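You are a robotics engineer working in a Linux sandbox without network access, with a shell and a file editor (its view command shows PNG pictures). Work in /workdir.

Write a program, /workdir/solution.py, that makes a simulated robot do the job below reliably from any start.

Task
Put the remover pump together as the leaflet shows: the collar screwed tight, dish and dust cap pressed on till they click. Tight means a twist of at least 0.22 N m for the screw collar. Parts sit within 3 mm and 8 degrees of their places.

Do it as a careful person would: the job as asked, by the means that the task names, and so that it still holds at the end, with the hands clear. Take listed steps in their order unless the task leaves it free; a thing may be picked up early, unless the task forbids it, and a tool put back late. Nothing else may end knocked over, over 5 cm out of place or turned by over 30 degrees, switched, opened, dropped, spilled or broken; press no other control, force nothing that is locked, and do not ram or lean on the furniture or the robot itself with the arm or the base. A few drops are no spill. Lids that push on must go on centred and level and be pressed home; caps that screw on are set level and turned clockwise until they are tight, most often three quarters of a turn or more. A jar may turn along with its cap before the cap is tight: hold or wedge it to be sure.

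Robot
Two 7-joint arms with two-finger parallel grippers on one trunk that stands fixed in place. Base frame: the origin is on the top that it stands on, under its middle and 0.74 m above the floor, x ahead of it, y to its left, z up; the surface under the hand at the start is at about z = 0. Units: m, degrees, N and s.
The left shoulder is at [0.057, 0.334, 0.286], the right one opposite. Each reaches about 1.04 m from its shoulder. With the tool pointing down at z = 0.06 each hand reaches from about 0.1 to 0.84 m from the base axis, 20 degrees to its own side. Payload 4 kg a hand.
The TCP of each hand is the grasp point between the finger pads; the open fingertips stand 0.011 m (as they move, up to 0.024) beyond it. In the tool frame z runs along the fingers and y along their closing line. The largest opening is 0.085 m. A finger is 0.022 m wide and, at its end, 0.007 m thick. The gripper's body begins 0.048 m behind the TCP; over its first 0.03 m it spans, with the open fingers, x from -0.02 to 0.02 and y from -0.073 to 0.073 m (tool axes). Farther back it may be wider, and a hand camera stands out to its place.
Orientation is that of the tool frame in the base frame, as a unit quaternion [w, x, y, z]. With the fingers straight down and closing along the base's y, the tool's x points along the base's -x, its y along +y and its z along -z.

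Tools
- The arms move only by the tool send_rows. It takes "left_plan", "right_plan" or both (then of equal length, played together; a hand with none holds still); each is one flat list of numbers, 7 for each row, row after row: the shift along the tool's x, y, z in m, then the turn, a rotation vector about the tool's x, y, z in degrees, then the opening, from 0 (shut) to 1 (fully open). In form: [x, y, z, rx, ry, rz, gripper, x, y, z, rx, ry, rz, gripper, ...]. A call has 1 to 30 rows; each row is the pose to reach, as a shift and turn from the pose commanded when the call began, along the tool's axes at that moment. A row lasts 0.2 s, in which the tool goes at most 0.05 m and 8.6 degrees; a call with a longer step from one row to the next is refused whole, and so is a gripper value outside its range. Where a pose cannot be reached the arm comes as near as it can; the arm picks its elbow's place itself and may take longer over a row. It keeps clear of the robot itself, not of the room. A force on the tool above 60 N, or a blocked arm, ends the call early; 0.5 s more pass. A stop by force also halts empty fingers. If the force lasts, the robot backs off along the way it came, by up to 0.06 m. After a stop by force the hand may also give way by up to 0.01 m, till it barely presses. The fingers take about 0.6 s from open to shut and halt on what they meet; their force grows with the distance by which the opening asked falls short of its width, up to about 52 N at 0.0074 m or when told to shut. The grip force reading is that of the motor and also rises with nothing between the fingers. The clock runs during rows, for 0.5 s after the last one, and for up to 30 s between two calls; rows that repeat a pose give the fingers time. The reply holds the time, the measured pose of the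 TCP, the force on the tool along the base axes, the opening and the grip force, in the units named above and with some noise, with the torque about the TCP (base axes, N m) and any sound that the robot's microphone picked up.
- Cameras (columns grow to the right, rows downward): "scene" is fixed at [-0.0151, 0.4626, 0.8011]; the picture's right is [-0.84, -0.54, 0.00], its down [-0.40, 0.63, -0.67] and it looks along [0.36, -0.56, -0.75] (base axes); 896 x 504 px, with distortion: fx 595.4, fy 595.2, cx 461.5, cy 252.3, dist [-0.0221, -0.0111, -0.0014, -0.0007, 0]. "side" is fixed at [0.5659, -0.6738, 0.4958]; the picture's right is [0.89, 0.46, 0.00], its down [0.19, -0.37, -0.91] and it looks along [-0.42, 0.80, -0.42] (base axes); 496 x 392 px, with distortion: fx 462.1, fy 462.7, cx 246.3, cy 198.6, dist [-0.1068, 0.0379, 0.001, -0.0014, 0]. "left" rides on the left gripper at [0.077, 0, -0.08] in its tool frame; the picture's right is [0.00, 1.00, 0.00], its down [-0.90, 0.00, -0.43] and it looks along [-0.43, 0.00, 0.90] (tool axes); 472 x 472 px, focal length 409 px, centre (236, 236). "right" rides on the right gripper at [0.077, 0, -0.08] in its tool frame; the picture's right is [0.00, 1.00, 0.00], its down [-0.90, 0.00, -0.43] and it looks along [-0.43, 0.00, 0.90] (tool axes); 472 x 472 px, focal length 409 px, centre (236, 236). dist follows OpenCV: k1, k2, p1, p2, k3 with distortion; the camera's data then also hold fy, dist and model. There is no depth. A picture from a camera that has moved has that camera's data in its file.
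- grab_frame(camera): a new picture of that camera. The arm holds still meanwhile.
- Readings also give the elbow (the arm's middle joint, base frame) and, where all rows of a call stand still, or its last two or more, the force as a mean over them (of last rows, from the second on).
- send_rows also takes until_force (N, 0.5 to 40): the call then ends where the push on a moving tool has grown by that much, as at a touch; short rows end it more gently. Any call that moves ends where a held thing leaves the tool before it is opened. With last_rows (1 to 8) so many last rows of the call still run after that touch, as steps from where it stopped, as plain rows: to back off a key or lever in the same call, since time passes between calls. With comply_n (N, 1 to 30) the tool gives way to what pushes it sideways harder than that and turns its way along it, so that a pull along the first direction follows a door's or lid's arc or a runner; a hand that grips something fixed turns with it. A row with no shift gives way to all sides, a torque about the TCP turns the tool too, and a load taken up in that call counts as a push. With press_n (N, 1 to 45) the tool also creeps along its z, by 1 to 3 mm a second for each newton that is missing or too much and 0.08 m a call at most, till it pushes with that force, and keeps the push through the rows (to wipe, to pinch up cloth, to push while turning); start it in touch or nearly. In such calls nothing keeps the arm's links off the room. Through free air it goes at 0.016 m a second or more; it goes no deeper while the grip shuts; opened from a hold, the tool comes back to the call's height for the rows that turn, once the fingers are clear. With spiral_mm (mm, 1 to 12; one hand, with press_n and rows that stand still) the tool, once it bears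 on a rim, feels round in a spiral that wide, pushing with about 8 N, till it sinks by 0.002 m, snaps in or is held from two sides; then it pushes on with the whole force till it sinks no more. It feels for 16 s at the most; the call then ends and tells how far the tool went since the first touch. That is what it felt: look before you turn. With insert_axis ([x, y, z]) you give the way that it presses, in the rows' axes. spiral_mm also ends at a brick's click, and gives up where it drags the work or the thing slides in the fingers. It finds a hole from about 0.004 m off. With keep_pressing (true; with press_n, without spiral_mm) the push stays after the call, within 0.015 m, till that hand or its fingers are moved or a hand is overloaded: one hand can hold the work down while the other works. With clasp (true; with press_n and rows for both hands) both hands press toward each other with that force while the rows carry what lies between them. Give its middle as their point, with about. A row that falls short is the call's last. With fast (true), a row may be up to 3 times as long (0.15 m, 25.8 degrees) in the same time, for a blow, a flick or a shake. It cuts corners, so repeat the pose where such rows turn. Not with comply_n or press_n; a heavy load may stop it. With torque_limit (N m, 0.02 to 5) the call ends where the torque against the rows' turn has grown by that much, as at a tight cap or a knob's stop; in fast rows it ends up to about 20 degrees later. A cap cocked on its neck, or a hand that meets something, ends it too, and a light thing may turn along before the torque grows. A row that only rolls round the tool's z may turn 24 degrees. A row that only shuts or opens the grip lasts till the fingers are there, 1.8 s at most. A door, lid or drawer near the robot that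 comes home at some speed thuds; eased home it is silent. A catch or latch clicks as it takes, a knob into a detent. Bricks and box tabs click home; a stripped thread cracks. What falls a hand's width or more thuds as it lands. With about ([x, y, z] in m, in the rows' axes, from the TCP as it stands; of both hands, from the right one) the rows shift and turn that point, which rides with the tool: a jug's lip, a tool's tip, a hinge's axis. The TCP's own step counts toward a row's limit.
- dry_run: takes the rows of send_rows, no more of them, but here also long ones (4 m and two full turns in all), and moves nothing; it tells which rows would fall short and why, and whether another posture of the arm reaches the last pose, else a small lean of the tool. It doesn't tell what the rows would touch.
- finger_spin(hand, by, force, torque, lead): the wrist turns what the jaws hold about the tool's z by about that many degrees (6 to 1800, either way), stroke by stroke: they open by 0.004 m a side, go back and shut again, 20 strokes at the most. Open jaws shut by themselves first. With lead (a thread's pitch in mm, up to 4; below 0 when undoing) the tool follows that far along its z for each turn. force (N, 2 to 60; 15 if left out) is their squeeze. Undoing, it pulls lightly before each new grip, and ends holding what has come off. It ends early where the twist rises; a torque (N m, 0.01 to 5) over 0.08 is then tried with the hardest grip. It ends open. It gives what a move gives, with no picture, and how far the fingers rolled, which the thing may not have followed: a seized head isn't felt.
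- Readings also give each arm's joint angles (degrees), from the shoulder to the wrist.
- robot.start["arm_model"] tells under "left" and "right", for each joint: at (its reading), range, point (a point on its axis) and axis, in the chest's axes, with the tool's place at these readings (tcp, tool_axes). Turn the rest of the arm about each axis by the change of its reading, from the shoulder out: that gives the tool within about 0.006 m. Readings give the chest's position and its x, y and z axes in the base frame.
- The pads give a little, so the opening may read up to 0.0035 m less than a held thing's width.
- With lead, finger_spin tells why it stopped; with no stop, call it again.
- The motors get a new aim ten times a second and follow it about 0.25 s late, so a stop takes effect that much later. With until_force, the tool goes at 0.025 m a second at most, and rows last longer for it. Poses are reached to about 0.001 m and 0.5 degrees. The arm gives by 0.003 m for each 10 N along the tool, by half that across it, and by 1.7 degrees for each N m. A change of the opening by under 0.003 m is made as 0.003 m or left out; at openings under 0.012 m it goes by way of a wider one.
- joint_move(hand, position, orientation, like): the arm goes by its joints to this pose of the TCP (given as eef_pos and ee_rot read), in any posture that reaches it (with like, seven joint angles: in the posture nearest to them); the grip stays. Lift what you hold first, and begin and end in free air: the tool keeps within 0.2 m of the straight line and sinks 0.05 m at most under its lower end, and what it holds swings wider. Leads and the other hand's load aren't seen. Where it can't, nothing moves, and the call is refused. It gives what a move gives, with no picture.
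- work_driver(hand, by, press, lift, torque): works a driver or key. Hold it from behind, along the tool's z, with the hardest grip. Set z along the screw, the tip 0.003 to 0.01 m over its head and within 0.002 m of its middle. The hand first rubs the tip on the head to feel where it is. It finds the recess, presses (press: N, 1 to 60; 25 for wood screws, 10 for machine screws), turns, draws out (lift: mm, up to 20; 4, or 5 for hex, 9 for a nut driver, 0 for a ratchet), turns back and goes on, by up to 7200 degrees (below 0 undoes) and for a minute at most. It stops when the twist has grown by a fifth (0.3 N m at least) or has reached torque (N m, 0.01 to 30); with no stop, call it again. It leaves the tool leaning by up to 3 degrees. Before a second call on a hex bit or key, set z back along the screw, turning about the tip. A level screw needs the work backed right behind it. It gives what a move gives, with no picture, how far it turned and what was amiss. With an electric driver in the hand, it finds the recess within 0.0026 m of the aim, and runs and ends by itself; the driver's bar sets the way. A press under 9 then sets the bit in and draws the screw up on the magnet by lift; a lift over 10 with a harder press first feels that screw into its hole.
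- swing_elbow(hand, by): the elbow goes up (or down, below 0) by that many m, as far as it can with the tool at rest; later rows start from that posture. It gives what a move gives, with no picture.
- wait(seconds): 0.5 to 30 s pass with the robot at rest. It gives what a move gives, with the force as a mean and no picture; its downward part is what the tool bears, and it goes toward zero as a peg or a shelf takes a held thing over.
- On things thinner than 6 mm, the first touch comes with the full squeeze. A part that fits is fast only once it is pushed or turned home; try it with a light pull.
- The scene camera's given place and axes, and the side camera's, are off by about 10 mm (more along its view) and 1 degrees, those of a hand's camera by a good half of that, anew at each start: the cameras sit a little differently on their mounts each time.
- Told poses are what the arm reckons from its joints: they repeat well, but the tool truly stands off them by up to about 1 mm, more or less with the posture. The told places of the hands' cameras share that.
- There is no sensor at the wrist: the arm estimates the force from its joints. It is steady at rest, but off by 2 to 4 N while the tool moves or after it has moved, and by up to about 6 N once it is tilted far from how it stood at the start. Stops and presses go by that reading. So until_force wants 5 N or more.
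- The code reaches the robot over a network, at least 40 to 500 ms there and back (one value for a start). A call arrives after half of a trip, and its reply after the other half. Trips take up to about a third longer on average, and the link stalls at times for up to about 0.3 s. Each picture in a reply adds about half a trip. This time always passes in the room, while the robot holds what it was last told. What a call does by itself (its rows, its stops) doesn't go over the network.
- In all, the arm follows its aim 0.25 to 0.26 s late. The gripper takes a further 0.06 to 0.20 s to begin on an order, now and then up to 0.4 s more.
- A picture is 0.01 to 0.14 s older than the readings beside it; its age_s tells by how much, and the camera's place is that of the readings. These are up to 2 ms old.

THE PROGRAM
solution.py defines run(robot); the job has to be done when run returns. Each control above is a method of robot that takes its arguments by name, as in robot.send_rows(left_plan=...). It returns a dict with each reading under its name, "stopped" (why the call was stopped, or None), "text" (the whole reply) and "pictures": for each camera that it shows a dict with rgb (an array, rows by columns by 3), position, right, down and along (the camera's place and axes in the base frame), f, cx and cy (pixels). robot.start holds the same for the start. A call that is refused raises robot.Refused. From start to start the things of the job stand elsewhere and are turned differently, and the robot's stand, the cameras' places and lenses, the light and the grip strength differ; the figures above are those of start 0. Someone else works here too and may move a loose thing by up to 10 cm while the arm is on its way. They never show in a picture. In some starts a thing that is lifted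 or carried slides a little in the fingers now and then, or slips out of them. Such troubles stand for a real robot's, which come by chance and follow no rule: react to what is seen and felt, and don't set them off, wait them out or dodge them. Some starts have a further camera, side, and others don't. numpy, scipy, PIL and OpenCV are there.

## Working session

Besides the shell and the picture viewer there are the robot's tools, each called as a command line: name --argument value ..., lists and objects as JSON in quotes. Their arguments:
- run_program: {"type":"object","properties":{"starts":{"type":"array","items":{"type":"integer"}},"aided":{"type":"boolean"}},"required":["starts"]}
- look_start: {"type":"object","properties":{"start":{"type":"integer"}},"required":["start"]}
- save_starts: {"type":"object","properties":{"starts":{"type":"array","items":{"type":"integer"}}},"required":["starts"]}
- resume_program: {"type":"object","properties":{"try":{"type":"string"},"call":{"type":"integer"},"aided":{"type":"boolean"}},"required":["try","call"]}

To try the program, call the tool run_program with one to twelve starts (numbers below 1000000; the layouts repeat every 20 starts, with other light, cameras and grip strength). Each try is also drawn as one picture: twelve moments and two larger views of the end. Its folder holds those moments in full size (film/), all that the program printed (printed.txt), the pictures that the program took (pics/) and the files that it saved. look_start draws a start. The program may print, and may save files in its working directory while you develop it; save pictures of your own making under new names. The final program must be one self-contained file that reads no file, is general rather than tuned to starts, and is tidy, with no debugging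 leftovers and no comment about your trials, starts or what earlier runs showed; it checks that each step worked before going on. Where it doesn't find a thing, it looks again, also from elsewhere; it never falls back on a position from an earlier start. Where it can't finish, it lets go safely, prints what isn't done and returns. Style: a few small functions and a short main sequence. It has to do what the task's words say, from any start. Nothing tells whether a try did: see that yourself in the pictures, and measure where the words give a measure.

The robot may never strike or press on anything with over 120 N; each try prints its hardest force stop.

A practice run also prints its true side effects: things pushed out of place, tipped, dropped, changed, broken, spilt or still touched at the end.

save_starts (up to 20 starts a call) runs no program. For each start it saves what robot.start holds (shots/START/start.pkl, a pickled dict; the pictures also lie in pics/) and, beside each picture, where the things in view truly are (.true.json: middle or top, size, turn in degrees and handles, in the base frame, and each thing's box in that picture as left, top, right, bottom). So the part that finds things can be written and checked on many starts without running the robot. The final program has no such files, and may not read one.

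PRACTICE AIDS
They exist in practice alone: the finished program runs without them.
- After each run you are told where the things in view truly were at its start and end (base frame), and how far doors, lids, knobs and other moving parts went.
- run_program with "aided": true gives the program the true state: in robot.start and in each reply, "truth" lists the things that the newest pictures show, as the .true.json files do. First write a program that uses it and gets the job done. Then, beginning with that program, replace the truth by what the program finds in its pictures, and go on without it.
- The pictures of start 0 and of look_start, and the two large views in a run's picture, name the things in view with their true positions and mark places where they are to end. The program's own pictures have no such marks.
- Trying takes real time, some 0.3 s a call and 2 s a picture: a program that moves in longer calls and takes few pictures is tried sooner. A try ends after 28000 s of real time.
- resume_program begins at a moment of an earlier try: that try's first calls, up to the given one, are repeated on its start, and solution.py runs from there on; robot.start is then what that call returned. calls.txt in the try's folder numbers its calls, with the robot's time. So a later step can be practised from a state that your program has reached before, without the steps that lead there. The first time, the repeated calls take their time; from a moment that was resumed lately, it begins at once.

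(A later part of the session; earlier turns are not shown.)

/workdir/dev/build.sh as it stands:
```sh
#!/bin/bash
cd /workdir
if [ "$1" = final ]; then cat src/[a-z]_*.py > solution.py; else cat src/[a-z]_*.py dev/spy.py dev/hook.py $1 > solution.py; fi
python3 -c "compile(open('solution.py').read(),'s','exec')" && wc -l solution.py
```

```bash
cd /workdir && for d in runs/060_*; do echo "== $d torque stops: $(grep -c -i 'torque_limit.*torque' $d/trace.txt) snaps: $(grep -c -i -E 'snap|click' $d/trace.txt)"; done; grep -i -E 'snap|click|torque' runs/060_start360/trace.txt | cut -c1-330; cat dev/spy.py
```

```text
== runs/060_start360 torque stops: 2 snaps: 2
== runs/060_start361 torque stops: 2 snaps: 2
== runs/060_start362 torque stops: 1 snaps: 2
== runs/060_start363 torque stops: 3 snaps: 2
== runs/060_start364 torque stops: 2 snaps: 2
== runs/060_start365 torque stops: 2 snaps: 2
== runs/060_start366 torque stops: 2 snaps: 2
== runs/060_start367 torque stops: 2 snaps: 2
== runs/060_start368 torque stops: 2 snaps: 2
== runs/060_start369 torque stops: 2 snaps: 2
217 r t=387.5 p=[329.1 7.1 120.4] F=[2.0 -2.6 45.3] M=[-0.33 0.16 0.1] w=41.5/40.9 {'press_n': 44 'torque_limit': 0.45}  q=[8 66 -89 104 67 83 70]
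218 r t=389.5 p=[328.9 7.3 120.2] F=[1.9 -4.2 42.9] M=[-0.14 0.14 0.19] w=41.5/41.0 {'press_n': 44 'torque_limit': 0.45}  q=[8 62 -84 104 64 78 43]
219 r t=391.5 p=[328.7 7.7 119.9] F=[1.8 -2.2 45.8] M=[-0.34 0.42 0.28] w=41.5/40.4 {'press_n': 44 'torque_limit': 0.45}  q=[9 57 -78 103 60 72 16]
220 r t=392.7 p=[328.5 7.5 120.0] F=[-0.2 1.7 0.2] M=[-0.4 -0.03 0.08] w=41.5/40.6 {'press_n': 44 'torque_limit': 0.45} ['stopped in row 3 (right hand): the torque grew by the amount asked; the commanded pose is now the measured one'] q=[9 56 -76 103 58 71 10]
222 r t=396.1 p=[328.5 7.6 120.1] F=[1.4 1.4 2.6] M=[-0.37 0.15 0.13] w=41.5/40.6 {'press_n': 44 'torque_limit': 0.45} ['stopped in row 2 (right hand): the torque grew by the amount asked; the commanded pose is now the measured one'] q=[9 55 -75 103 58 70 10]
242 r t=423.8 p=[327.7 8.7 137.2] F=[-0.8 -2.1 20.1] M=[0.0 -0.08 0.15] w=38.5/24.2 {'press_n': 24} ['heard: snap'] q=[14 56 -82 108 70 80 55]
279 r t=473.1 p=[328.9 9.3 159.4] F=[0.3 -2.3 25.6] M=[-0.32 -0.07 0.21] w=37.2/7.7 {'press_n': 25} ['heard: snap'] q=[8 59 -87 100 60 82 73]


# ---- development only
import pickle, sys, time, builtins
np.set_printoptions(precision=2,suppress=True,linewidth=200)
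class Spy:
    def __init__(s,robot):
        s.r=robot; s.start=robot.start; s.Refused=robot.Refused; s.log=[]; s.last=robot.start; s.f=open('trace.txt','w'); s.n=0
        s.truth=robot.start.get('truth'); s.tag=''
    def T(s,n):
        for t in s.truth:
            if n in t['name'] and 'leaflet' not in t['name']: return t
    def note(s,*a):
        builtins.print('##',*a,file=s.f); s.f.flush()
    def __getattr__(s,name):
        def f(**kw):
            o=getattr(s.r,name)(**kw); s.n+=1
            if 'truth' in o: s.truth=o['truth']
            if name=='grab_frame':
                o['state']={k:v for k,v in s.last.items() if k!='pictures'}; o['name']=f'{s.n}{s.tag}'; s.log.append(o)
                s.f.write(f'{s.n} picture {kw["camera"]} {s.tag}\n')
            elif 'time' in o:
                s.last=o; h=kw.get('hand') or ('left' if 'left_plan' in kw else 'right')
                std=('time','left_','right_','chest','left joints','right joints')
                extra=[l for l in o['text'].split('\n') if not l.startswith(std)]
                opt={k:v for k,v in kw.items() if not k.endswith('_plan') and k not in('hand','position','orientation','like')}
                s.f.write(f"{s.n} {h[0]} t={o['time']} p={np.round(np.array(o[h+'_eef_pos'])*1e3,1).tolist()} F={o[h+'_force']} M={o[h+'_moment']} w={o[h+'_grip_width']*1e3:.1f}/{o[h+'_grip_force']} {opt or ''} {extra or ''} q={[int(x) for x in o[h+'_joint angles']]}\n".replace(', ',' '))
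            else: s.f.write(f"{s.n} {name} {o['text']}\n")
            s.f.flush(); return o
        return f
    def save(s):
        for o in s.log:
            for p in o['pictures'].values(): p['jpg']=cv2.imencode('.jpg',p.pop('rgb'),[1,96,cv2.IMWRITE_JPEG_SAMPLING_FACTOR,cv2.IMWRITE_JPEG_SAMPLING_FACTOR_444])[1]
        pickle.dump(s.log,open('log.pkl','wb'))
```

```bash
cd /workdir && grep -B1 -E "torque_limit" runs/060_start362/trace.txt | cut -c1-200; echo; grep -n "unthread" runs/060_start367/trace.txt | head -3; dev/t 060_start367 44 75 170
```

```text
263 r t=479.2 p=[360.9 14.1 120.7] F=[-3.4 -3.7 44.6] M=[-0.46 0.16 0.02] w=41.2/40.7 {'press_n': 44}  q=[7 65 -86 99 67 82 104]
264 r t=481.3 p=[360.7 15.4 120.4] F=[-1.3 -3.5 42.9] M=[0.03 0.18 0.22] w=41.2/40.5 {'press_n': 44 'torque_limit': 0.45}  q=[8 61 -80 98 63 78 76]
265 r t=483.3 p=[360.9 15.7 120.2] F=[-0.3 -0.9 43.2] M=[-0.57 0.47 0.0] w=41.2/40.8 {'press_n': 44 'torque_limit': 0.45}  q=[9 57 -75 98 59 73 50]
266 r t=485.3 p=[361.2 16.7 119.9] F=[-0.5 -0.6 45.7] M=[-0.48 0.49 0.1] w=41.2/40.7 {'press_n': 44 'torque_limit': 0.45}  q=[11 53 -69 98 54 68 23]
267 r t=487.3 p=[361.9 16.9 119.7] F=[-1.4 -1.7 45.7] M=[-0.21 0.4 0.12] w=41.2/41.0 {'press_n': 44 'torque_limit': 0.45}  q=[12 49 -62 98 48 63 -1]
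268 r t=489.3 p=[363.0 17.0 119.4] F=[-1.9 -0.9 42.4] M=[0.04 0.34 0.03] w=41.2/40.7 {'press_n': 44 'torque_limit': 0.45}  q=[15 45 -54 98 42 58 -26]
269 r t=491.4 p=[363.4 16.6 119.3] F=[1.0 -1.2 45.4] M=[-0.46 0.47 0.4] w=41.2/40.8 {'press_n': 44 'torque_limit': 0.45}  q=[20 41 -46 99 36 54 -51]
270 r t=492.5 p=[364.2 16.8 119.7] F=[0.0 -0.9 0.8] M=[0.01 0.22 0.05] w=40.7/41.3 {'press_n': 44 'torque_limit': 0.45} ['stopped in row 3 (right hand): the torque grew by the amount asked; the comman

69:## unthread bottle z 15.6 agr 0.34
70:## unthread bottle z 9.9 agr 0.17
76:## unthread bottle z 12.9 agr 0.20
44 r p=[314.7 39.5 116.0] F=[-0.4 0.7 1.6] w=9.9/9.0 {uf: 5} [": FORCE
45 r p=[314.3 38.3 116.7] F=[-0.2 -0.5 3.9] w=17.0/0.0  
47 r p=[314.0 38.7 122.6] F=[0.1 0.1 2.4] w=17.7/0.1  
## unthread bottle z 15.6 agr 0.34
## unthread bottle z 9.9 agr 0.17
49 r p=[315.0 38.7 120.8] F=[-0.1 -2.4 5.2] w=17.7/0.5 {uf: 5} [": FORCE
50 r p=[314.5 39.7 118.7] F=[-0.8 -2.0 7.1] w=18.0/1.2  
52 r p=[314.2 39.8 121.4] F=[-1.5 1.0 1.5] w=17.7/0.2  
## unthread bottle z 12.9 agr 0.20
## unthread bottle z 10.0 agr 0.25
## unthread seal z 92.9 agr 0.19
## unthread seal z 90.0 agr 0.20
54 r p=[314.0 39.8 137.8] F=[-0.7 -0.4 -0.3] w=17.7/0.2  
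55 r p=[312.2 51.8 137.6] F=[0.5 0.4 -0.2] w=50.5/0.0  
57 r p=[252.6 48.0 137.5] F=[-0.4 0.1 1.4] w=50.5/0.0  
## sight bottle [313.9 41.6 10.0] tilt 0.0 moved [0.1 -0.1 0.2] agr 0.75  
## sight seal [313.7 42.3 88.3] tilt 3.2 moved [-0.1 0.5 0.4] agr 0.78  k=0 ev=[0.46 0.46]
## best go_over_bottle 24 right cost 0.0 strain 0.0 span 0.50 [0.0 0.0 0.0 -180.0 -91.0] gaps [72 91 99 99 72 91 99 99 99 99 99] None 0.0s
60 r p=[313.9 41.9 170.3] F=[0.2 -0.3 1.2] w=50.5/0.1  
61 r p=[313.7 42.1 136.3] F=[-0.3 0.8 0.6] w=27.6/0.1  
62 r p=[313.4 42.3 117.5] F=[0.4 -1.3 3.0] w=27.6/0.0 {uf: 5} [": FORCE
63 r p=[314.1 42.8 115.8] F=[-1.6 -2.8 25.3] w=27.9/2.3 {pn: 25} 
64 r p=[314.7 43.2 114.9] F=[-3.6 -4.7 46.2] w=29.1/6.4 {pn: 45} 
65 r p=[314.9 43.5 115.2] F=[-1.6 -2.1 19.9] w=27.9/1.4  
66 r p=[314.9 43.5 115.4] F=[-0.5 -0.9 8.3] w=27.6/0.1  
67 r p=[315.0 43.6 115.4] F=[-0.5 -0.8 5.0] w=27.6/0.5  
68 r p=[314.8 43.6 116.0] F=[0.0 -0.4 3.1] w=27.6/0.1  [': the held thing left the tool
69 r p=[315.1 43.6 126.2] F=[0.5 -0.1 1.8] w=27.6/0.1  
70 r p=[315.2 43.9 138.2] F=[-0.4 0.4 1.1] w=27.6/0.0  
71 r p=[314.0 41.6 138.0] F=[0.1 -0.3 1.5] w=50.5/0.0  
73 r p=[254.1 41.8 138.0] F=[0.2 -0.5 0.9] w=50.5/0.2  
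## sight bottle [314.9 42.8 10.2] tilt 0.0 moved [0.0 -0.1 0.1] agr 0.75  
## sight seal [314.8 43.4 87.4] tilt 0.2 moved [-0.1 0.5 -0.6] agr 0.80  k=0 ev=[0.46 0.47]
## best best_grasp 164 right cost 7.0 strain 0.5 span 0.58 [15.0 -3.0 0.0 -32.0 58.0] gaps [21 28 29 28 25 25 27 34 24 29 49] 90 0.1s
```

```bash
cd /workdir && dev/build.sh final && cp solution.py keep/solution_061.py && awk 'length>135{print FILENAME": "FNR": "length}' solution.py; grep -n -i -E "truth|pickle|open\(|imwrite|DEV|start [0-9]|trial|earlier run|TODO|debug" solution.py; python3 -m pyflakes solution.py 2>&1 | head; cat src/a_geometry.py src/b_shapes.py
```

```text
1370 solution.py
python3.13: No module named pyflakes
"""Puts the remover pump together: seal, barrel, spring, plunger, screw collar, dish and dust cap.

Things are found and measured by fitting models of their edges to the hand cameras' pictures. Each part is taken
from above, handed over first if it lies on its side, lined up with the bottle by sight and lowered by feel.
"""
import contextlib
import itertools
from collections import namedtuple

import cv2
import numpy as np
from scipy.spatial import cKDTree
from scipy.spatial.transform import Rotation

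MM = 0.001
X, Y, Z = np.eye(3)


class Mishap(Exception):
    """Something did not go as planned, and the step is worth another try."""


class Slip(Mishap):
    """A part has left the fingers."""


# ---------------------------------------------------------------- poses (4 x 4 matrices)

def unit(v):
    return np.asarray(v, float) / np.linalg.norm(v, axis=-1, keepdims=True)


def frame(place=(0, 0, 0), axes=np.eye(3)):
    pose = np.eye(4)
    pose[:3, :3], pose[:3, 3] = axes, place
    return pose


def turn(vector):
    """The pose that turns by a rotation vector in degrees."""
    return frame(axes=Rotation.from_rotvec(vector, degrees=True).as_matrix())


def turn_of(pose):
    return Rotation.from_matrix(pose[:3, :3]).as_rotvec(degrees=True)


def inverse(pose):
    return frame(-pose[:3, 3] @ pose[:3, :3], pose[:3, :3].T)


def carry(pose, points):
    return np.asarray(points) @ pose[:3, :3].T + pose[:3, 3]


def angle(a, b):
    return np.degrees(np.arccos(np.clip(unit(a) @ unit(b), -1, 1)))


def bearing(v):
    return np.degrees(np.arctan2(v[1], v[0]))


def swing(a, b):
    """The shortest turn that takes direction a to direction b."""
    normal = np.cross(a, b)
    return turn(angle(a, b) * unit(normal if np.linalg.norm(normal) > 1e-9 else np.cross(a, [.6, .7, .1])))


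def is_flat(pose):
    return abs(pose[2, 2]) > .99999


def upright(pose, place):
    """The pose at another place, with its z swung up by the shortest way."""
    return frame(place) @ swing(pose[:3, 2], Z) @ frame(axes=pose[:3, :3])


def downward(place, yaw=0, tilt=(0, 0, 0)):
    """A tool pose with the fingers pointing down, then turned by a yaw and tilted by a rotation vector."""
    return frame(place) @ turn(tilt) @ turn(Z * yaw) @ turn(Y * 180)


# ---------------------------------------------------------------- shapes

def circle(radius, height, spacing):
    a = np.linspace(0, 2 * np.pi, max(8, int(2 * np.pi * radius / spacing)), endpoint=False)
    return np.c_[radius * np.cos(a), radius * np.sin(a), height + 0 * a]


class Round:
    """A turned thing, given by sections of (radius, height) corners in mm. Its origin is the middle of its foot."""

    def __init__(self, *sections):
        self.sections = [np.array(section, float) for section in sections]
        self.sides = [side for s in self.sections for side in zip(s * MM, np.roll(s, -1, 0) * MM)]
        self.radius, self.height = np.vstack(self.sections).max(0) * MM
        self.solid = np.zeros((560, 120), np.uint8)
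        for section in self.sections:
            cv2.fillPoly(self.solid, [np.int32((section + (0, 2)) * 4)], 1)
        self.solid = cv2.erode(self.solid, np.ones((3, 3), np.uint8))
        self.skin = np.vstack([circle(*place, 4 * MM) for a, b in self.sides if a[0] + b[0] > 0
                               for place in np.linspace(a, b, 2 * int(np.linalg.norm(b - a) / .004) + 3)[1::2]])

    def hides(self, points, eye):
        ray = points + np.cumsum(np.linspace(.5, 3.5, 60))[:, None, None] * MM * unit(eye - points)
        radius = np.minimum(np.hypot(ray[..., 0], ray[..., 1]) * 4000, 119)
        return self.solid[np.int32(np.clip(ray[..., 2] * 4000 + 8, 0, 559) + .5), np.int32(radius + .5)].any(0)

    def edges(self, eye, spacing):
        """Points and tangents of the rims and flanks that are seen from the eye."""
        far, towards = np.hypot(eye[0], eye[1]) + 1e-9, np.arctan2(eye[1], eye[0])
        points, tangents = [], []
        for (r0, h0), (r1, h1) in self.sides:
            if r0 > 0:
                points.append(circle(r0, h0, spacing))
                tangents.append(unit(np.cross(Z, points[-1])))
            count = int((h1 - h0) / spacing)
            cosine = (r0 + (r1 - r0) / (h1 - h0) * (eye[2] - h0)) / far if count > 0 else 1
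            for a in (towards + np.arccos(cosine), towards - np.arccos(cosine)) if abs(cosine) < 1 else ():
                ends = np.array([[r * np.cos(a), r * np.sin(a), h] for r, h in ((r0, h0), (r1, h1))])
                points.append(np.linspace(*ends, 2 * count + 1)[1::2])
                tangents.append(np.tile(unit(ends[1] - ends[0]), (count, 1)))
        points, tangents = np.vstack(points), np.vstack(tangents)
        seen = ~self.hides(points, eye)
        return points[seen], tangents[seen]


def behind(boxes, points, eye):
    """Which points are hidden from the eye by boxes (low and high corner)."""
    reach = (boxes[:, :, None] - eye) / (points - eye + 1e-9)
    return (np.maximum(reach.min(1).max(2), 0) < np.minimum(reach.max(1).min(2), 1)).any(0)


class Lines:
    """A thing that is known by some of its edges, given as polylines in mm, and by the boxes that block the view."""

    def __init__(self, *polylines, boxes=()):
        self.segments = [np.array(pair) * MM for line in polylines for pair in zip(line, line[1:])]
        self.boxes = np.reshape(boxes, (-1, 2, 3)) * MM

    def hides(self, points, eye):
        return behind(self.boxes, points, eye)

    def edges(self, eye, spacing):
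        runs = [np.linspace(a, b, 2 * int(np.linalg.norm(b - a) / spacing / 2) + 3)[1::2] for a, b in self.segments]
        return np.vstack(runs), np.vstack([np.tile(unit(b - a), (len(run), 1)) for run, (a, b) in zip(runs, self.segments)])


def oblong(x, y, z, half_x, half_y):
    return [(x + i * half_x, y + j * half_y, z) for i, j in ((1, 1), (1, -1), (-1, -1), (-1, 1), (1, 1))]


def block(low, high, spacing):
    """Points that fill a box, given in mm."""
    steps = [np.linspace(a, b, int(np.ceil((b - a) / spacing)) + 1) for a, b in zip(low, high)]
    return np.array(list(itertools.product(*steps))) * MM


def gripper_boxes(width):
    """The fingers, their links, the body and the camera as boxes (low and high corner) in the tool frame."""
    tip, pad = fingertip(width) / MM, width / 2 / MM
    finger = [[(-11, pad, tip - 38), (11, pad + 8, tip)], [(-11, pad + 6, tip - 45), (11, pad + 16, tip - 18)],
              [(-14, pad + 6, tip - 60), (14, pad + 31, tip - 34)], [(-20, min(pad, 12), -200), (20, pad + 31, tip - 42)]]
    body = [[(-20, -68, -200), (20, 68, -48)], [(-55, -48, -370), (48, 48, -72)], [(30, -25, -200), (100, 25, -64)]]
    return np.sort(np.vstack([finger, np.array(finger) * (1, -1, 1), body]), axis=1) * MM


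def gripper_points(width, steps):
    low, high = gripper_boxes(width).transpose(1, 0, 2)
    shares = np.indices([steps + 1] * 3).reshape(3, 1, -1).T / steps
    return (low + shares * (high - low)).reshape(-1, 3)


def gaps(tool, width, points):
    """How far each of the gripper's boxes stays from the points; below zero where they reach into it."""
    boxes, local = np.float32(gripper_boxes(width))[..., None], np.float32(carry(inverse(tool), points).T).copy()
    beyond = np.maximum(boxes[:, 0] - local, local - boxes[:, 1])
    return (np.linalg.norm(np.maximum(beyond, 0), axis=1) + np.minimum(beyond.max(1), 0)).min(1, initial=1)


def fingertip(width):
    """How far the fingertips stand beyond the TCP at an opening."""
    return np.sqrt(.057 ** 2 - (width / 2 - .0055) ** 2) - .0326


BOTTLE = Round([(0, 0), (26, 0), (27, 1.3), (27, 55.8), (18.2, 61), (19, 77.8), (12.2, 77.8), (12.2, 81), (10.8, 81),
                (10.8, 58), (0, 58)])
SEAL = Round([(13.6, 0), (18.4, 0), (18.4, 4), (13.6, 4)])
BARREL = Round([(0, 0), (2.4, 0), (2.5, 38.6), (10.3, 46), (10.3, 75), (18, 75), (18, 77.7), (10.3, 77.7), (10.2, 87.2),
                (8.5, 87.2), (7.7, 55), (0, 55)])
SPRING = Round([(5.3, 0), *((6.6, height) for height in np.linspace(0, 28, 9)), (5.3, 28)])
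PLUNGER = Round([(0, 0), (7, .5), (7.1, 9.2), (3.9, 9.2), (3.9, 30), (2.8, 32), (0, 32)])
COLLAR = Round([(20, 0), (23.4, 0), (23.5, 20.8), (21.1, 21.1), (20.3, 30.8), (4.4, 30.8), (4.6, 28.5), (20, 28.5)])
DISH = Round([(0, 7), (5.2, 0), (19.5, 0), (19.5, 15), (18.1, 15), (0, 9)])
CAP = Round([(22, 0), (24, 0), (24, 38.2), (22.6, 40), (0, 40), (0, 38), (22, 38)])

# The work board with its holders and the seal's bar, about its middle; the leaflet, about the middle of its lower edge.
BOARD = Lines(oblong(0, 0, 10, 86, 226), oblong(40, 94.6, 74, 15, 15.2), oblong(40, 174.7, 18, 14, 14),
              boxes=[((26, 80.6, 10), (54, 108.6, 73))])
BOARD_LEVELS = (((0, 0), (90, 230), 10), ((-40, 90), (7, 22), 18))
BOARD_SOLID = np.vstack([block((25, 79, 10), (55, 110, 74), 5), block((26, 161, 10), (54, 189, 18), 5),
                         Lines(oblong(0, 0, 5, 90, 230), oblong(-40, 90, 11, 7, 22)).edges(None, 4 * MM)[0]])
LEAFLET = Lines([(65, -210, 113), (0, -210, 0), (0, 210, 0), (65, 210, 113)],
                *([(3, y, 5), (65, y, 113)] for y in (-123, -41, 41, 123)))
LEAFLET_SOLID = carry(turn(Y * 30), block((0, -220, 0), (0, 220, 306), 8))
```

```bash
cd /workdir && cat src/c_fit.py src/d_search.py
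```

```text
# ---------------------------------------------------------------- measuring in pictures

# How many pixels away an edge is sought, in each round of a fit.
FAR_OFF = (5, 4, 3, 2, 2, 1.5)
CLOSE_UP = (16, 8, 5, 3, 2, 2, 1.5)


def sample(image, pixels):
    return cv2.remap(image, np.float32(pixels), None, cv2.INTER_LINEAR, borderMode=cv2.BORDER_REPLICATE)


def doubled(directions):
    """Directions with their angle doubled, so that an edge reads the same from both of its sides."""
    x, y = directions[..., 0], directions[..., 1]
    return np.stack([x * x - y * y, 2 * x * y], -1)


class View:
    """A hand camera's picture. The mount corrects the camera's told pose and is shared by all of its views."""

    def __init__(self, picture, mount, tool, width):
        self.lab = cv2.cvtColor(cv2.GaussianBlur(picture["rgb"].astype(np.float32) / 255, (0, 0), .6), cv2.COLOR_RGB2Lab)
        self.tint = self.lab - np.median(self.lab[self.lab[..., 0] >= np.percentile(self.lab[..., 0], 80)], 0)
        axes = Rotation.from_matrix(np.c_[picture["right"], picture["down"], picture["along"]]).as_matrix()
        self.told, self.mount, self.tool = frame(picture["position"], axes), mount, tool
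        self.focal, self.centre = picture["f"], np.array([picture["cx"], picture["cy"]]) - .5
        self.fingers = gripper_boxes(width)[:8] + np.array([[-MM], [MM]]) / 2
        slopes = np.stack(np.gradient(self.lab, axis=(1, 0)), -1)
        energy = cv2.GaussianBlur((slopes ** 2).sum((2, 3)), (0, 0), .8)
        self.grain = cv2.GaussianBlur(doubled(slopes).sum(2), (0, 0), .8) / (energy[..., None] + 5)

    @property
    def pose(self):
        return self.told @ self.mount

    def project(self, points):
        local = carry(inverse(self.pose), points)
        return local[..., :2] / np.maximum(local[..., 2:], MM) * self.focal + self.centre

    def shows(self, points):
        """Which points are inside the picture and not behind the fingers."""
        hidden = behind(self.fingers, carry(inverse(self.tool), points), carry(inverse(self.tool), self.pose[:3, 3]))
        return (np.abs(self.project(points) - self.centre) < self.centre - 4).all(1) & ~hidden

    def outline(self, shape, pose, others=()):
        """A thing's edges that neither it nor the others hide: places, pixels and normals in the picture."""
        eye = self.pose[:3, 3]
        points, tangents = shape.edges(carry(inverse(pose), eye), 2 * MM)
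        points, ahead = carry(pose, points), carry(pose, points + tangents * 1e-4)
        seen = self.shows(points)
        for other, where in others:
            seen &= ~other.hides(carry(inverse(where), points), carry(inverse(where), eye))
        seen &= np.abs((unit(points - eye) * unit(ahead - points)).sum(1)) < .8
        pixels = self.project(points[seen])
        along = self.project(ahead[seen]) - pixels + 1e-12
        return points[seen], pixels, unit(along[:, ::-1] * (1, -1))

    def edge_match(self, pixels, normals):
        return (sample(self.grain, pixels[None])[0] * doubled(normals)).sum(1)

    def nearest_edges(self, pixels, normals, reach):
        """How far along each normal the likeliest edge lies (pixels), and its strength from 0 to 1."""
        offsets = np.arange(-reach - 1.5, reach + 1.6, .5)
        grid, side = pixels[:, None] + offsets[:, None] * normals[:, None], normals[:, None, ::-1] * (1, -1)
        colours = sum(sample(self.lab, grid + k * side) for k in (-1, 0, 1)) / 3
        slope = np.linalg.norm(colours[:, 3:] - colours[:, :-3], axis=2)
        before, here, after, offsets = slope[:, :-2], slope[:, 1:-1], slope[:, 2:], offsets[1:-4] + .75
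        strength = np.where((here >= before) & (here > after), here ** 2 / (here ** 2 + 16), 0)
        pick = np.arange(len(pixels)), (strength * np.exp(-(offsets / reach) ** 2)).argmax(1)
        fine = .25 * (after - before)[pick] / np.maximum((2 * here - before - after)[pick], 1e-6)
        return offsets[pick[1]] + np.clip(fine, -.25, .25), strength[pick]

    def best_shift(self, pixels, normals, reach):
        """Like nearest_edges, for the one shift in the picture that suits the whole outline best."""
        shifts = np.mgrid[-reach:reach + 1:2, -reach:reach + 1:2].reshape(2, -1).T
        match = (sample(cv2.GaussianBlur(self.grain, (0, 0), 1.2), pixels + shifts[:, None]) * doubled(normals)).sum(2)
        best = (match.mean(1) * np.exp(-(shifts ** 2).sum(1) / reach ** 2 / 4)).argmax()
        return normals @ shifts[best], np.maximum(match[best], 0)

    def sensitivity(self, points, normals):
        """Pixels along each normal for each metre that its point moves."""
        local = carry(inverse(self.pose), points)
        rate = np.c_[normals, -(normals * local[:, :2]).sum(1) / local[:, 2]] * self.focal / local[:, 2:]
        return rate @ self.pose[:3, :3].T


def nudged(pose, step, pivot):
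    """The pose after a small shift and a turn (radians) about a pivot."""
    return frame(pivot + step[:3]) @ turn(np.degrees(step[3:])) @ frame(-pivot) @ pose


def play(sideways, upward, tilt, yaw=1e-3):
    """How far a fit may move a thing, in mm and degrees."""
    return np.r_[np.array([sideways, sideways, upward]) * MM, np.radians([tilt, tilt, yaw])] + 1e-7


def fit(things, views, reaches=FAR_OFF, mount=None):
    """Move things (shape, pose, play), and a camera's mount if given, till their edges meet those that are seen."""
    size = 6 * len(things) + 6
    freedom = np.concatenate([thing[2] for thing in things] + [play(6, 6, 1, 1) if mount is not None else play(0, 0, 0, 0)])
    placed, moved = [thing[:2] for thing in things], np.zeros(size)
    for reach in reaches:
        rows, misses, weights = [np.zeros((0, size))], [[]], [[]]
        for (k, (shape, pose)), view in itertools.product(enumerate(placed), views):
            points, pixels, normals = view.outline(shape, pose, placed[:k] + placed[k + 1:])
            if len(points) > 5:
                miss, strength = (view.best_shift if reach > 8 else view.nearest_edges)(pixels, normals, reach)
                rate, camera = view.sensitivity(points, normals), view.pose
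                row = np.zeros((len(points), size))
                row[:, 6 * k:6 * k + 6] = np.c_[rate, np.cross(points - middle(shape, pose), rate)]
                row[:, -6:] = -np.c_[rate @ camera[:3, :3], np.cross(points - camera[:3, 3], rate) @ camera[:3, :3]]
                rows.append(row), misses.append(miss), weights.append(strength)
        rows, misses, weights, step = np.vstack(rows), np.concatenate(misses), np.concatenate(weights), np.zeros(size)
        for scale in (reach, reach / 2, reach / 3, reach / 4):
            trust = weights / (1 + ((misses - rows @ step) / scale) ** 2) ** 2 / 4
            step = np.linalg.solve(rows.T * trust @ rows + np.diag(freedom ** -2.),
                                   rows.T * trust @ misses - moved / freedom ** 2)
        moved += step
        placed = [(shape, nudged(pose, step[6 * k:6 * k + 6], middle(shape, pose))) for k, (shape, pose) in enumerate(placed)]
        if mount is not None:
            mount[:] = mount @ nudged(np.eye(4), step[-6:], np.zeros(3))
    return [pose for _, pose in placed]


def middle(shape, pose):
    return carry(pose, Z * getattr(shape, "height", 0) / 2)


def reversed_pose(shape, pose):
    return pose @ frame(Z * shape.height) @ turn(Y * 180)


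def matches(shape, pose, views, others=()):
    """For each point of a thing's outline, how well the picture has an edge there."""
    found = [np.zeros(20)]
    for view in views:
        _, pixels, normals = view.outline(shape, pose, others)
        if len(pixels):
            found.append(view.edge_match(pixels, normals))
    return np.concatenate(found)


def agreement(shape, pose, views, others=()):
    """How well a thing's edges are borne out by the pictures, from 0 to 1."""
    return matches(shape, pose, views, others).mean()


def colour_share(shape, pose, views, colour, others=()):
    """How much of a thing's surface has a colour, where nothing hides it."""
    skin, found = carry(pose, shape.skin[::3]), [0]
    for view in views:
        seen = view.shows(skin)
        for other, where in ((shape, pose), *others):
            seen &= ~other.hides(carry(inverse(where), skin), carry(inverse(where), view.pose[:3, 3]))
        found += list(sample(np.float32(colour(view)), view.project(skin)[None])[0, seen])
    return np.mean(found)


def end_up(shape, pose, views, proof):
    """A pose that stands on either end: upside down if the edges that only the underside has agree better than proof."""
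    down, up = sorted((pose, reversed_pose(shape, pose)), key=lambda way: way[2, 2])
    found = [0, 0, 0]
    for view in views:
        _, pixels, normals = view.outline(shape, down)
        own = cKDTree(view.outline(shape, up)[1]).query(pixels)[0] > 4
        if own.any():
            found += list(view.edge_match(pixels[own], normals[own]))
    return down if np.mean(found) > proof else up


def evidence(thing, other, views):
    """Above zero where the pictures are explained better by a thing together with another than by the other alone."""
    own, rest, alone = matches(*thing, views, [other]), matches(*other, views, [thing]), matches(*other, views)
    return ((own - .3).sum() + (rest - .3).sum() - (alone - .3).sum()) / len(own)


# ---------------------------------------------------------------- searching the table

def plain(view):
    return np.ones(view.lab.shape[:2])


def green(view):
    return view.tint[..., 1] < -4.5


def pink(view):
    return view.tint[..., 1] > 15


def dark(view):
    return view.tint[..., 0] < -1.4 * view.lab[..., 0]


def glinting(view):
    """Where light and dark alternate closely."""
    light, box = view.lab[..., 0], np.ones((5, 5))
    ripple = cv2.morphologyEx(light, cv2.MORPH_CLOSE, box) - cv2.morphologyEx(light, cv2.MORPH_OPEN, box)
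    return cv2.GaussianBlur(ripple, (0, 0), 1.5) > .08 * (cv2.GaussianBlur(light, (0, 0), 8) + 20)


def blue(view):
    """Small blue patches."""
    mask = np.uint8(view.tint[..., 2] < -14)
    return mask > cv2.dilate(cv2.erode(mask, np.ones((21, 21))), np.ones((45, 45)))


class Chart:
    """The edges near a colour that several views from above agree on, as maps of the table at each height."""
    CELL, CORNER, SIZE, BORDER = 2 * MM, np.array([.07, -.5]), np.array([270, 500]), 130
    PLACES = CORNER + np.moveaxis(np.indices(SIZE), 0, -1) * CELL

    def __init__(self, views, colour=plain, blur=1.3):
        self.views, self.levels, self.fields = views, {}, []
        for view in views:
            size = view.lab.shape[1::-1]
            pixels = np.mgrid[2:size[0]:4, 2:size[1]:4].T
            rays = np.dstack([(pixels - view.centre) / view.focal, np.ones(pixels.shape[:2])])
            clear = cv2.resize(np.float32(view.shows(carry(view.pose, rays.reshape(-1, 3)))).reshape(rays.shape[:2]), size)
            near = cv2.dilate(np.float32(colour(view)), np.ones((5, 5)))
            grain = cv2.GaussianBlur(view.grain * near[..., None], (0, 0), blur) * clear[..., None]
            c, s = doubled(unit(view.pose[:2, 0]))
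            self.fields.append(np.float32(np.dstack([grain @ [c, s], grain @ [s, -c], clear])))

    def level(self, k):
        """Two maps of edge direction, 4 k mm above the table."""
        if k not in self.levels:
            cells = np.array([[1, 1], [3, 1], [3, 3], [1, 3]]) * self.SIZE / 4
            corners, total = np.c_[self.CORNER + cells * self.CELL, np.full(4, 4 * k * MM)], 0
            for view, field in zip(self.views, self.fields):
                warp = cv2.getPerspectiveTransform(np.float32(view.project(corners)), np.float32(cells[:, ::-1]))
                total = total + cv2.warpPerspective(field, warp, self.SIZE[::-1].tolist())
            self.levels[k] = [np.pad(total[..., c] / (total[..., 2] + .5), self.BORDER) for c in (0, 1)]
        return self.levels[k]

    def shifted(self, layer, point):
        """What a bordered map holds under a point of a thing, for each place of that thing."""
        i, j = round(point[0] / self.CELL) + self.BORDER, round(point[1] / self.CELL) + self.BORDER
        return layer[i:i + self.SIZE[0], j:j + self.SIZE[1]]

    def relief(self, floor, points):
        """A bordered map of the heights that a thing could rest on."""
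        heights, cells = np.float32(floor(self.PLACES)), np.int32((points[:, :2] - self.CORNER) / self.CELL + .5)
        inside = ((cells >= 0) & (cells < self.SIZE)).all(1)
        np.maximum.at(heights, tuple(cells[inside].T), points[inside, 2])
        return np.pad(cv2.erode(cv2.dilate(heights, np.ones((5, 5))), np.ones((7, 7))), self.BORDER)

    def score(self, shape, rest, relief):
        """How well a thing that rests this way matches at each place; zero where it would float or sink in."""
        points, tangents = shape.edges(carry(inverse(rest), Z * .4), 3 * MM)
        weights, score = -doubled(tangents @ rest[:3, :3].T), np.zeros(self.SIZE, np.float32)
        for point, pair in zip(carry(rest, points), weights / (np.linalg.norm(weights, axis=1).sum() + 5)):
            for layer, weight in zip(self.level(round(point[2] / 4 / MM)), pair):
                cv2.scaleAdd(self.shifted(layer, point), weight, score, score)
        if relief is None:
            return score
        skin = carry(rest, shape.skin)
        low = skin[np.argsort(skin[:, 2])[:len(skin) // 2]]
        lift = np.max([self.shifted(relief, point) - float(point[2]) for point in low[::len(low) // 24]], 0)
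        return score * (np.abs(lift) < 4 * MM)

    def candidates(self, shape, rests, relief=None):
        """Poses of a thing at different places, the likeliest first."""
        best, which = np.zeros(self.SIZE, np.float32), np.zeros(self.SIZE, int)
        for k, rest in enumerate(rests):
            score = self.score(shape, rest, relief)
            which[score > best], best = k, np.maximum(best, score)
        peaks = sorted(zip(*np.nonzero((best == cv2.dilate(best, np.ones((7, 7)))) & (best > 0))), key=lambda cell: -best[cell])
        return (frame([*self.PLACES[cell], 0]) @ rests[which[cell]] for cell in peaks)


def resting(shape, tilt, floors):
    """Poses of a thing about the origin, tilted in all directions, with its lowest point on each floor."""
    lever = shape.height / 2 * np.sin(np.radians(tilt)) + shape.radius * (.2 if 0 < tilt < 180 else 0)
    yaws = np.linspace(0, 360, int(8 * np.sqrt(lever / MM)) + 1, endpoint=False)
    poses = [turn(Z * yaw) @ turn(Y * tilt) @ frame(-Z * shape.height / 2) for yaw in yaws]
    return [frame(Z * (floor - carry(pose, shape.skin)[:, 2].min())) @ pose for pose in poses for floor in floors]


def distinctness(shape, pose, views, others):
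    """A thing's agreement, marked down where a pattern runs on to both sides of it."""
    def beside(way):
        return min(agreement(shape, pose @ frame(sign * 1.25 * way), views, others) for sign in (1, -1))
    across = 2 * shape.radius
    pattern = max(0, beside(Y * across), beside(X * across if abs(pose[2, 2]) > .7 else Z * shape.height))
    return agreement(shape, pose, views, others) - pattern / 2
```

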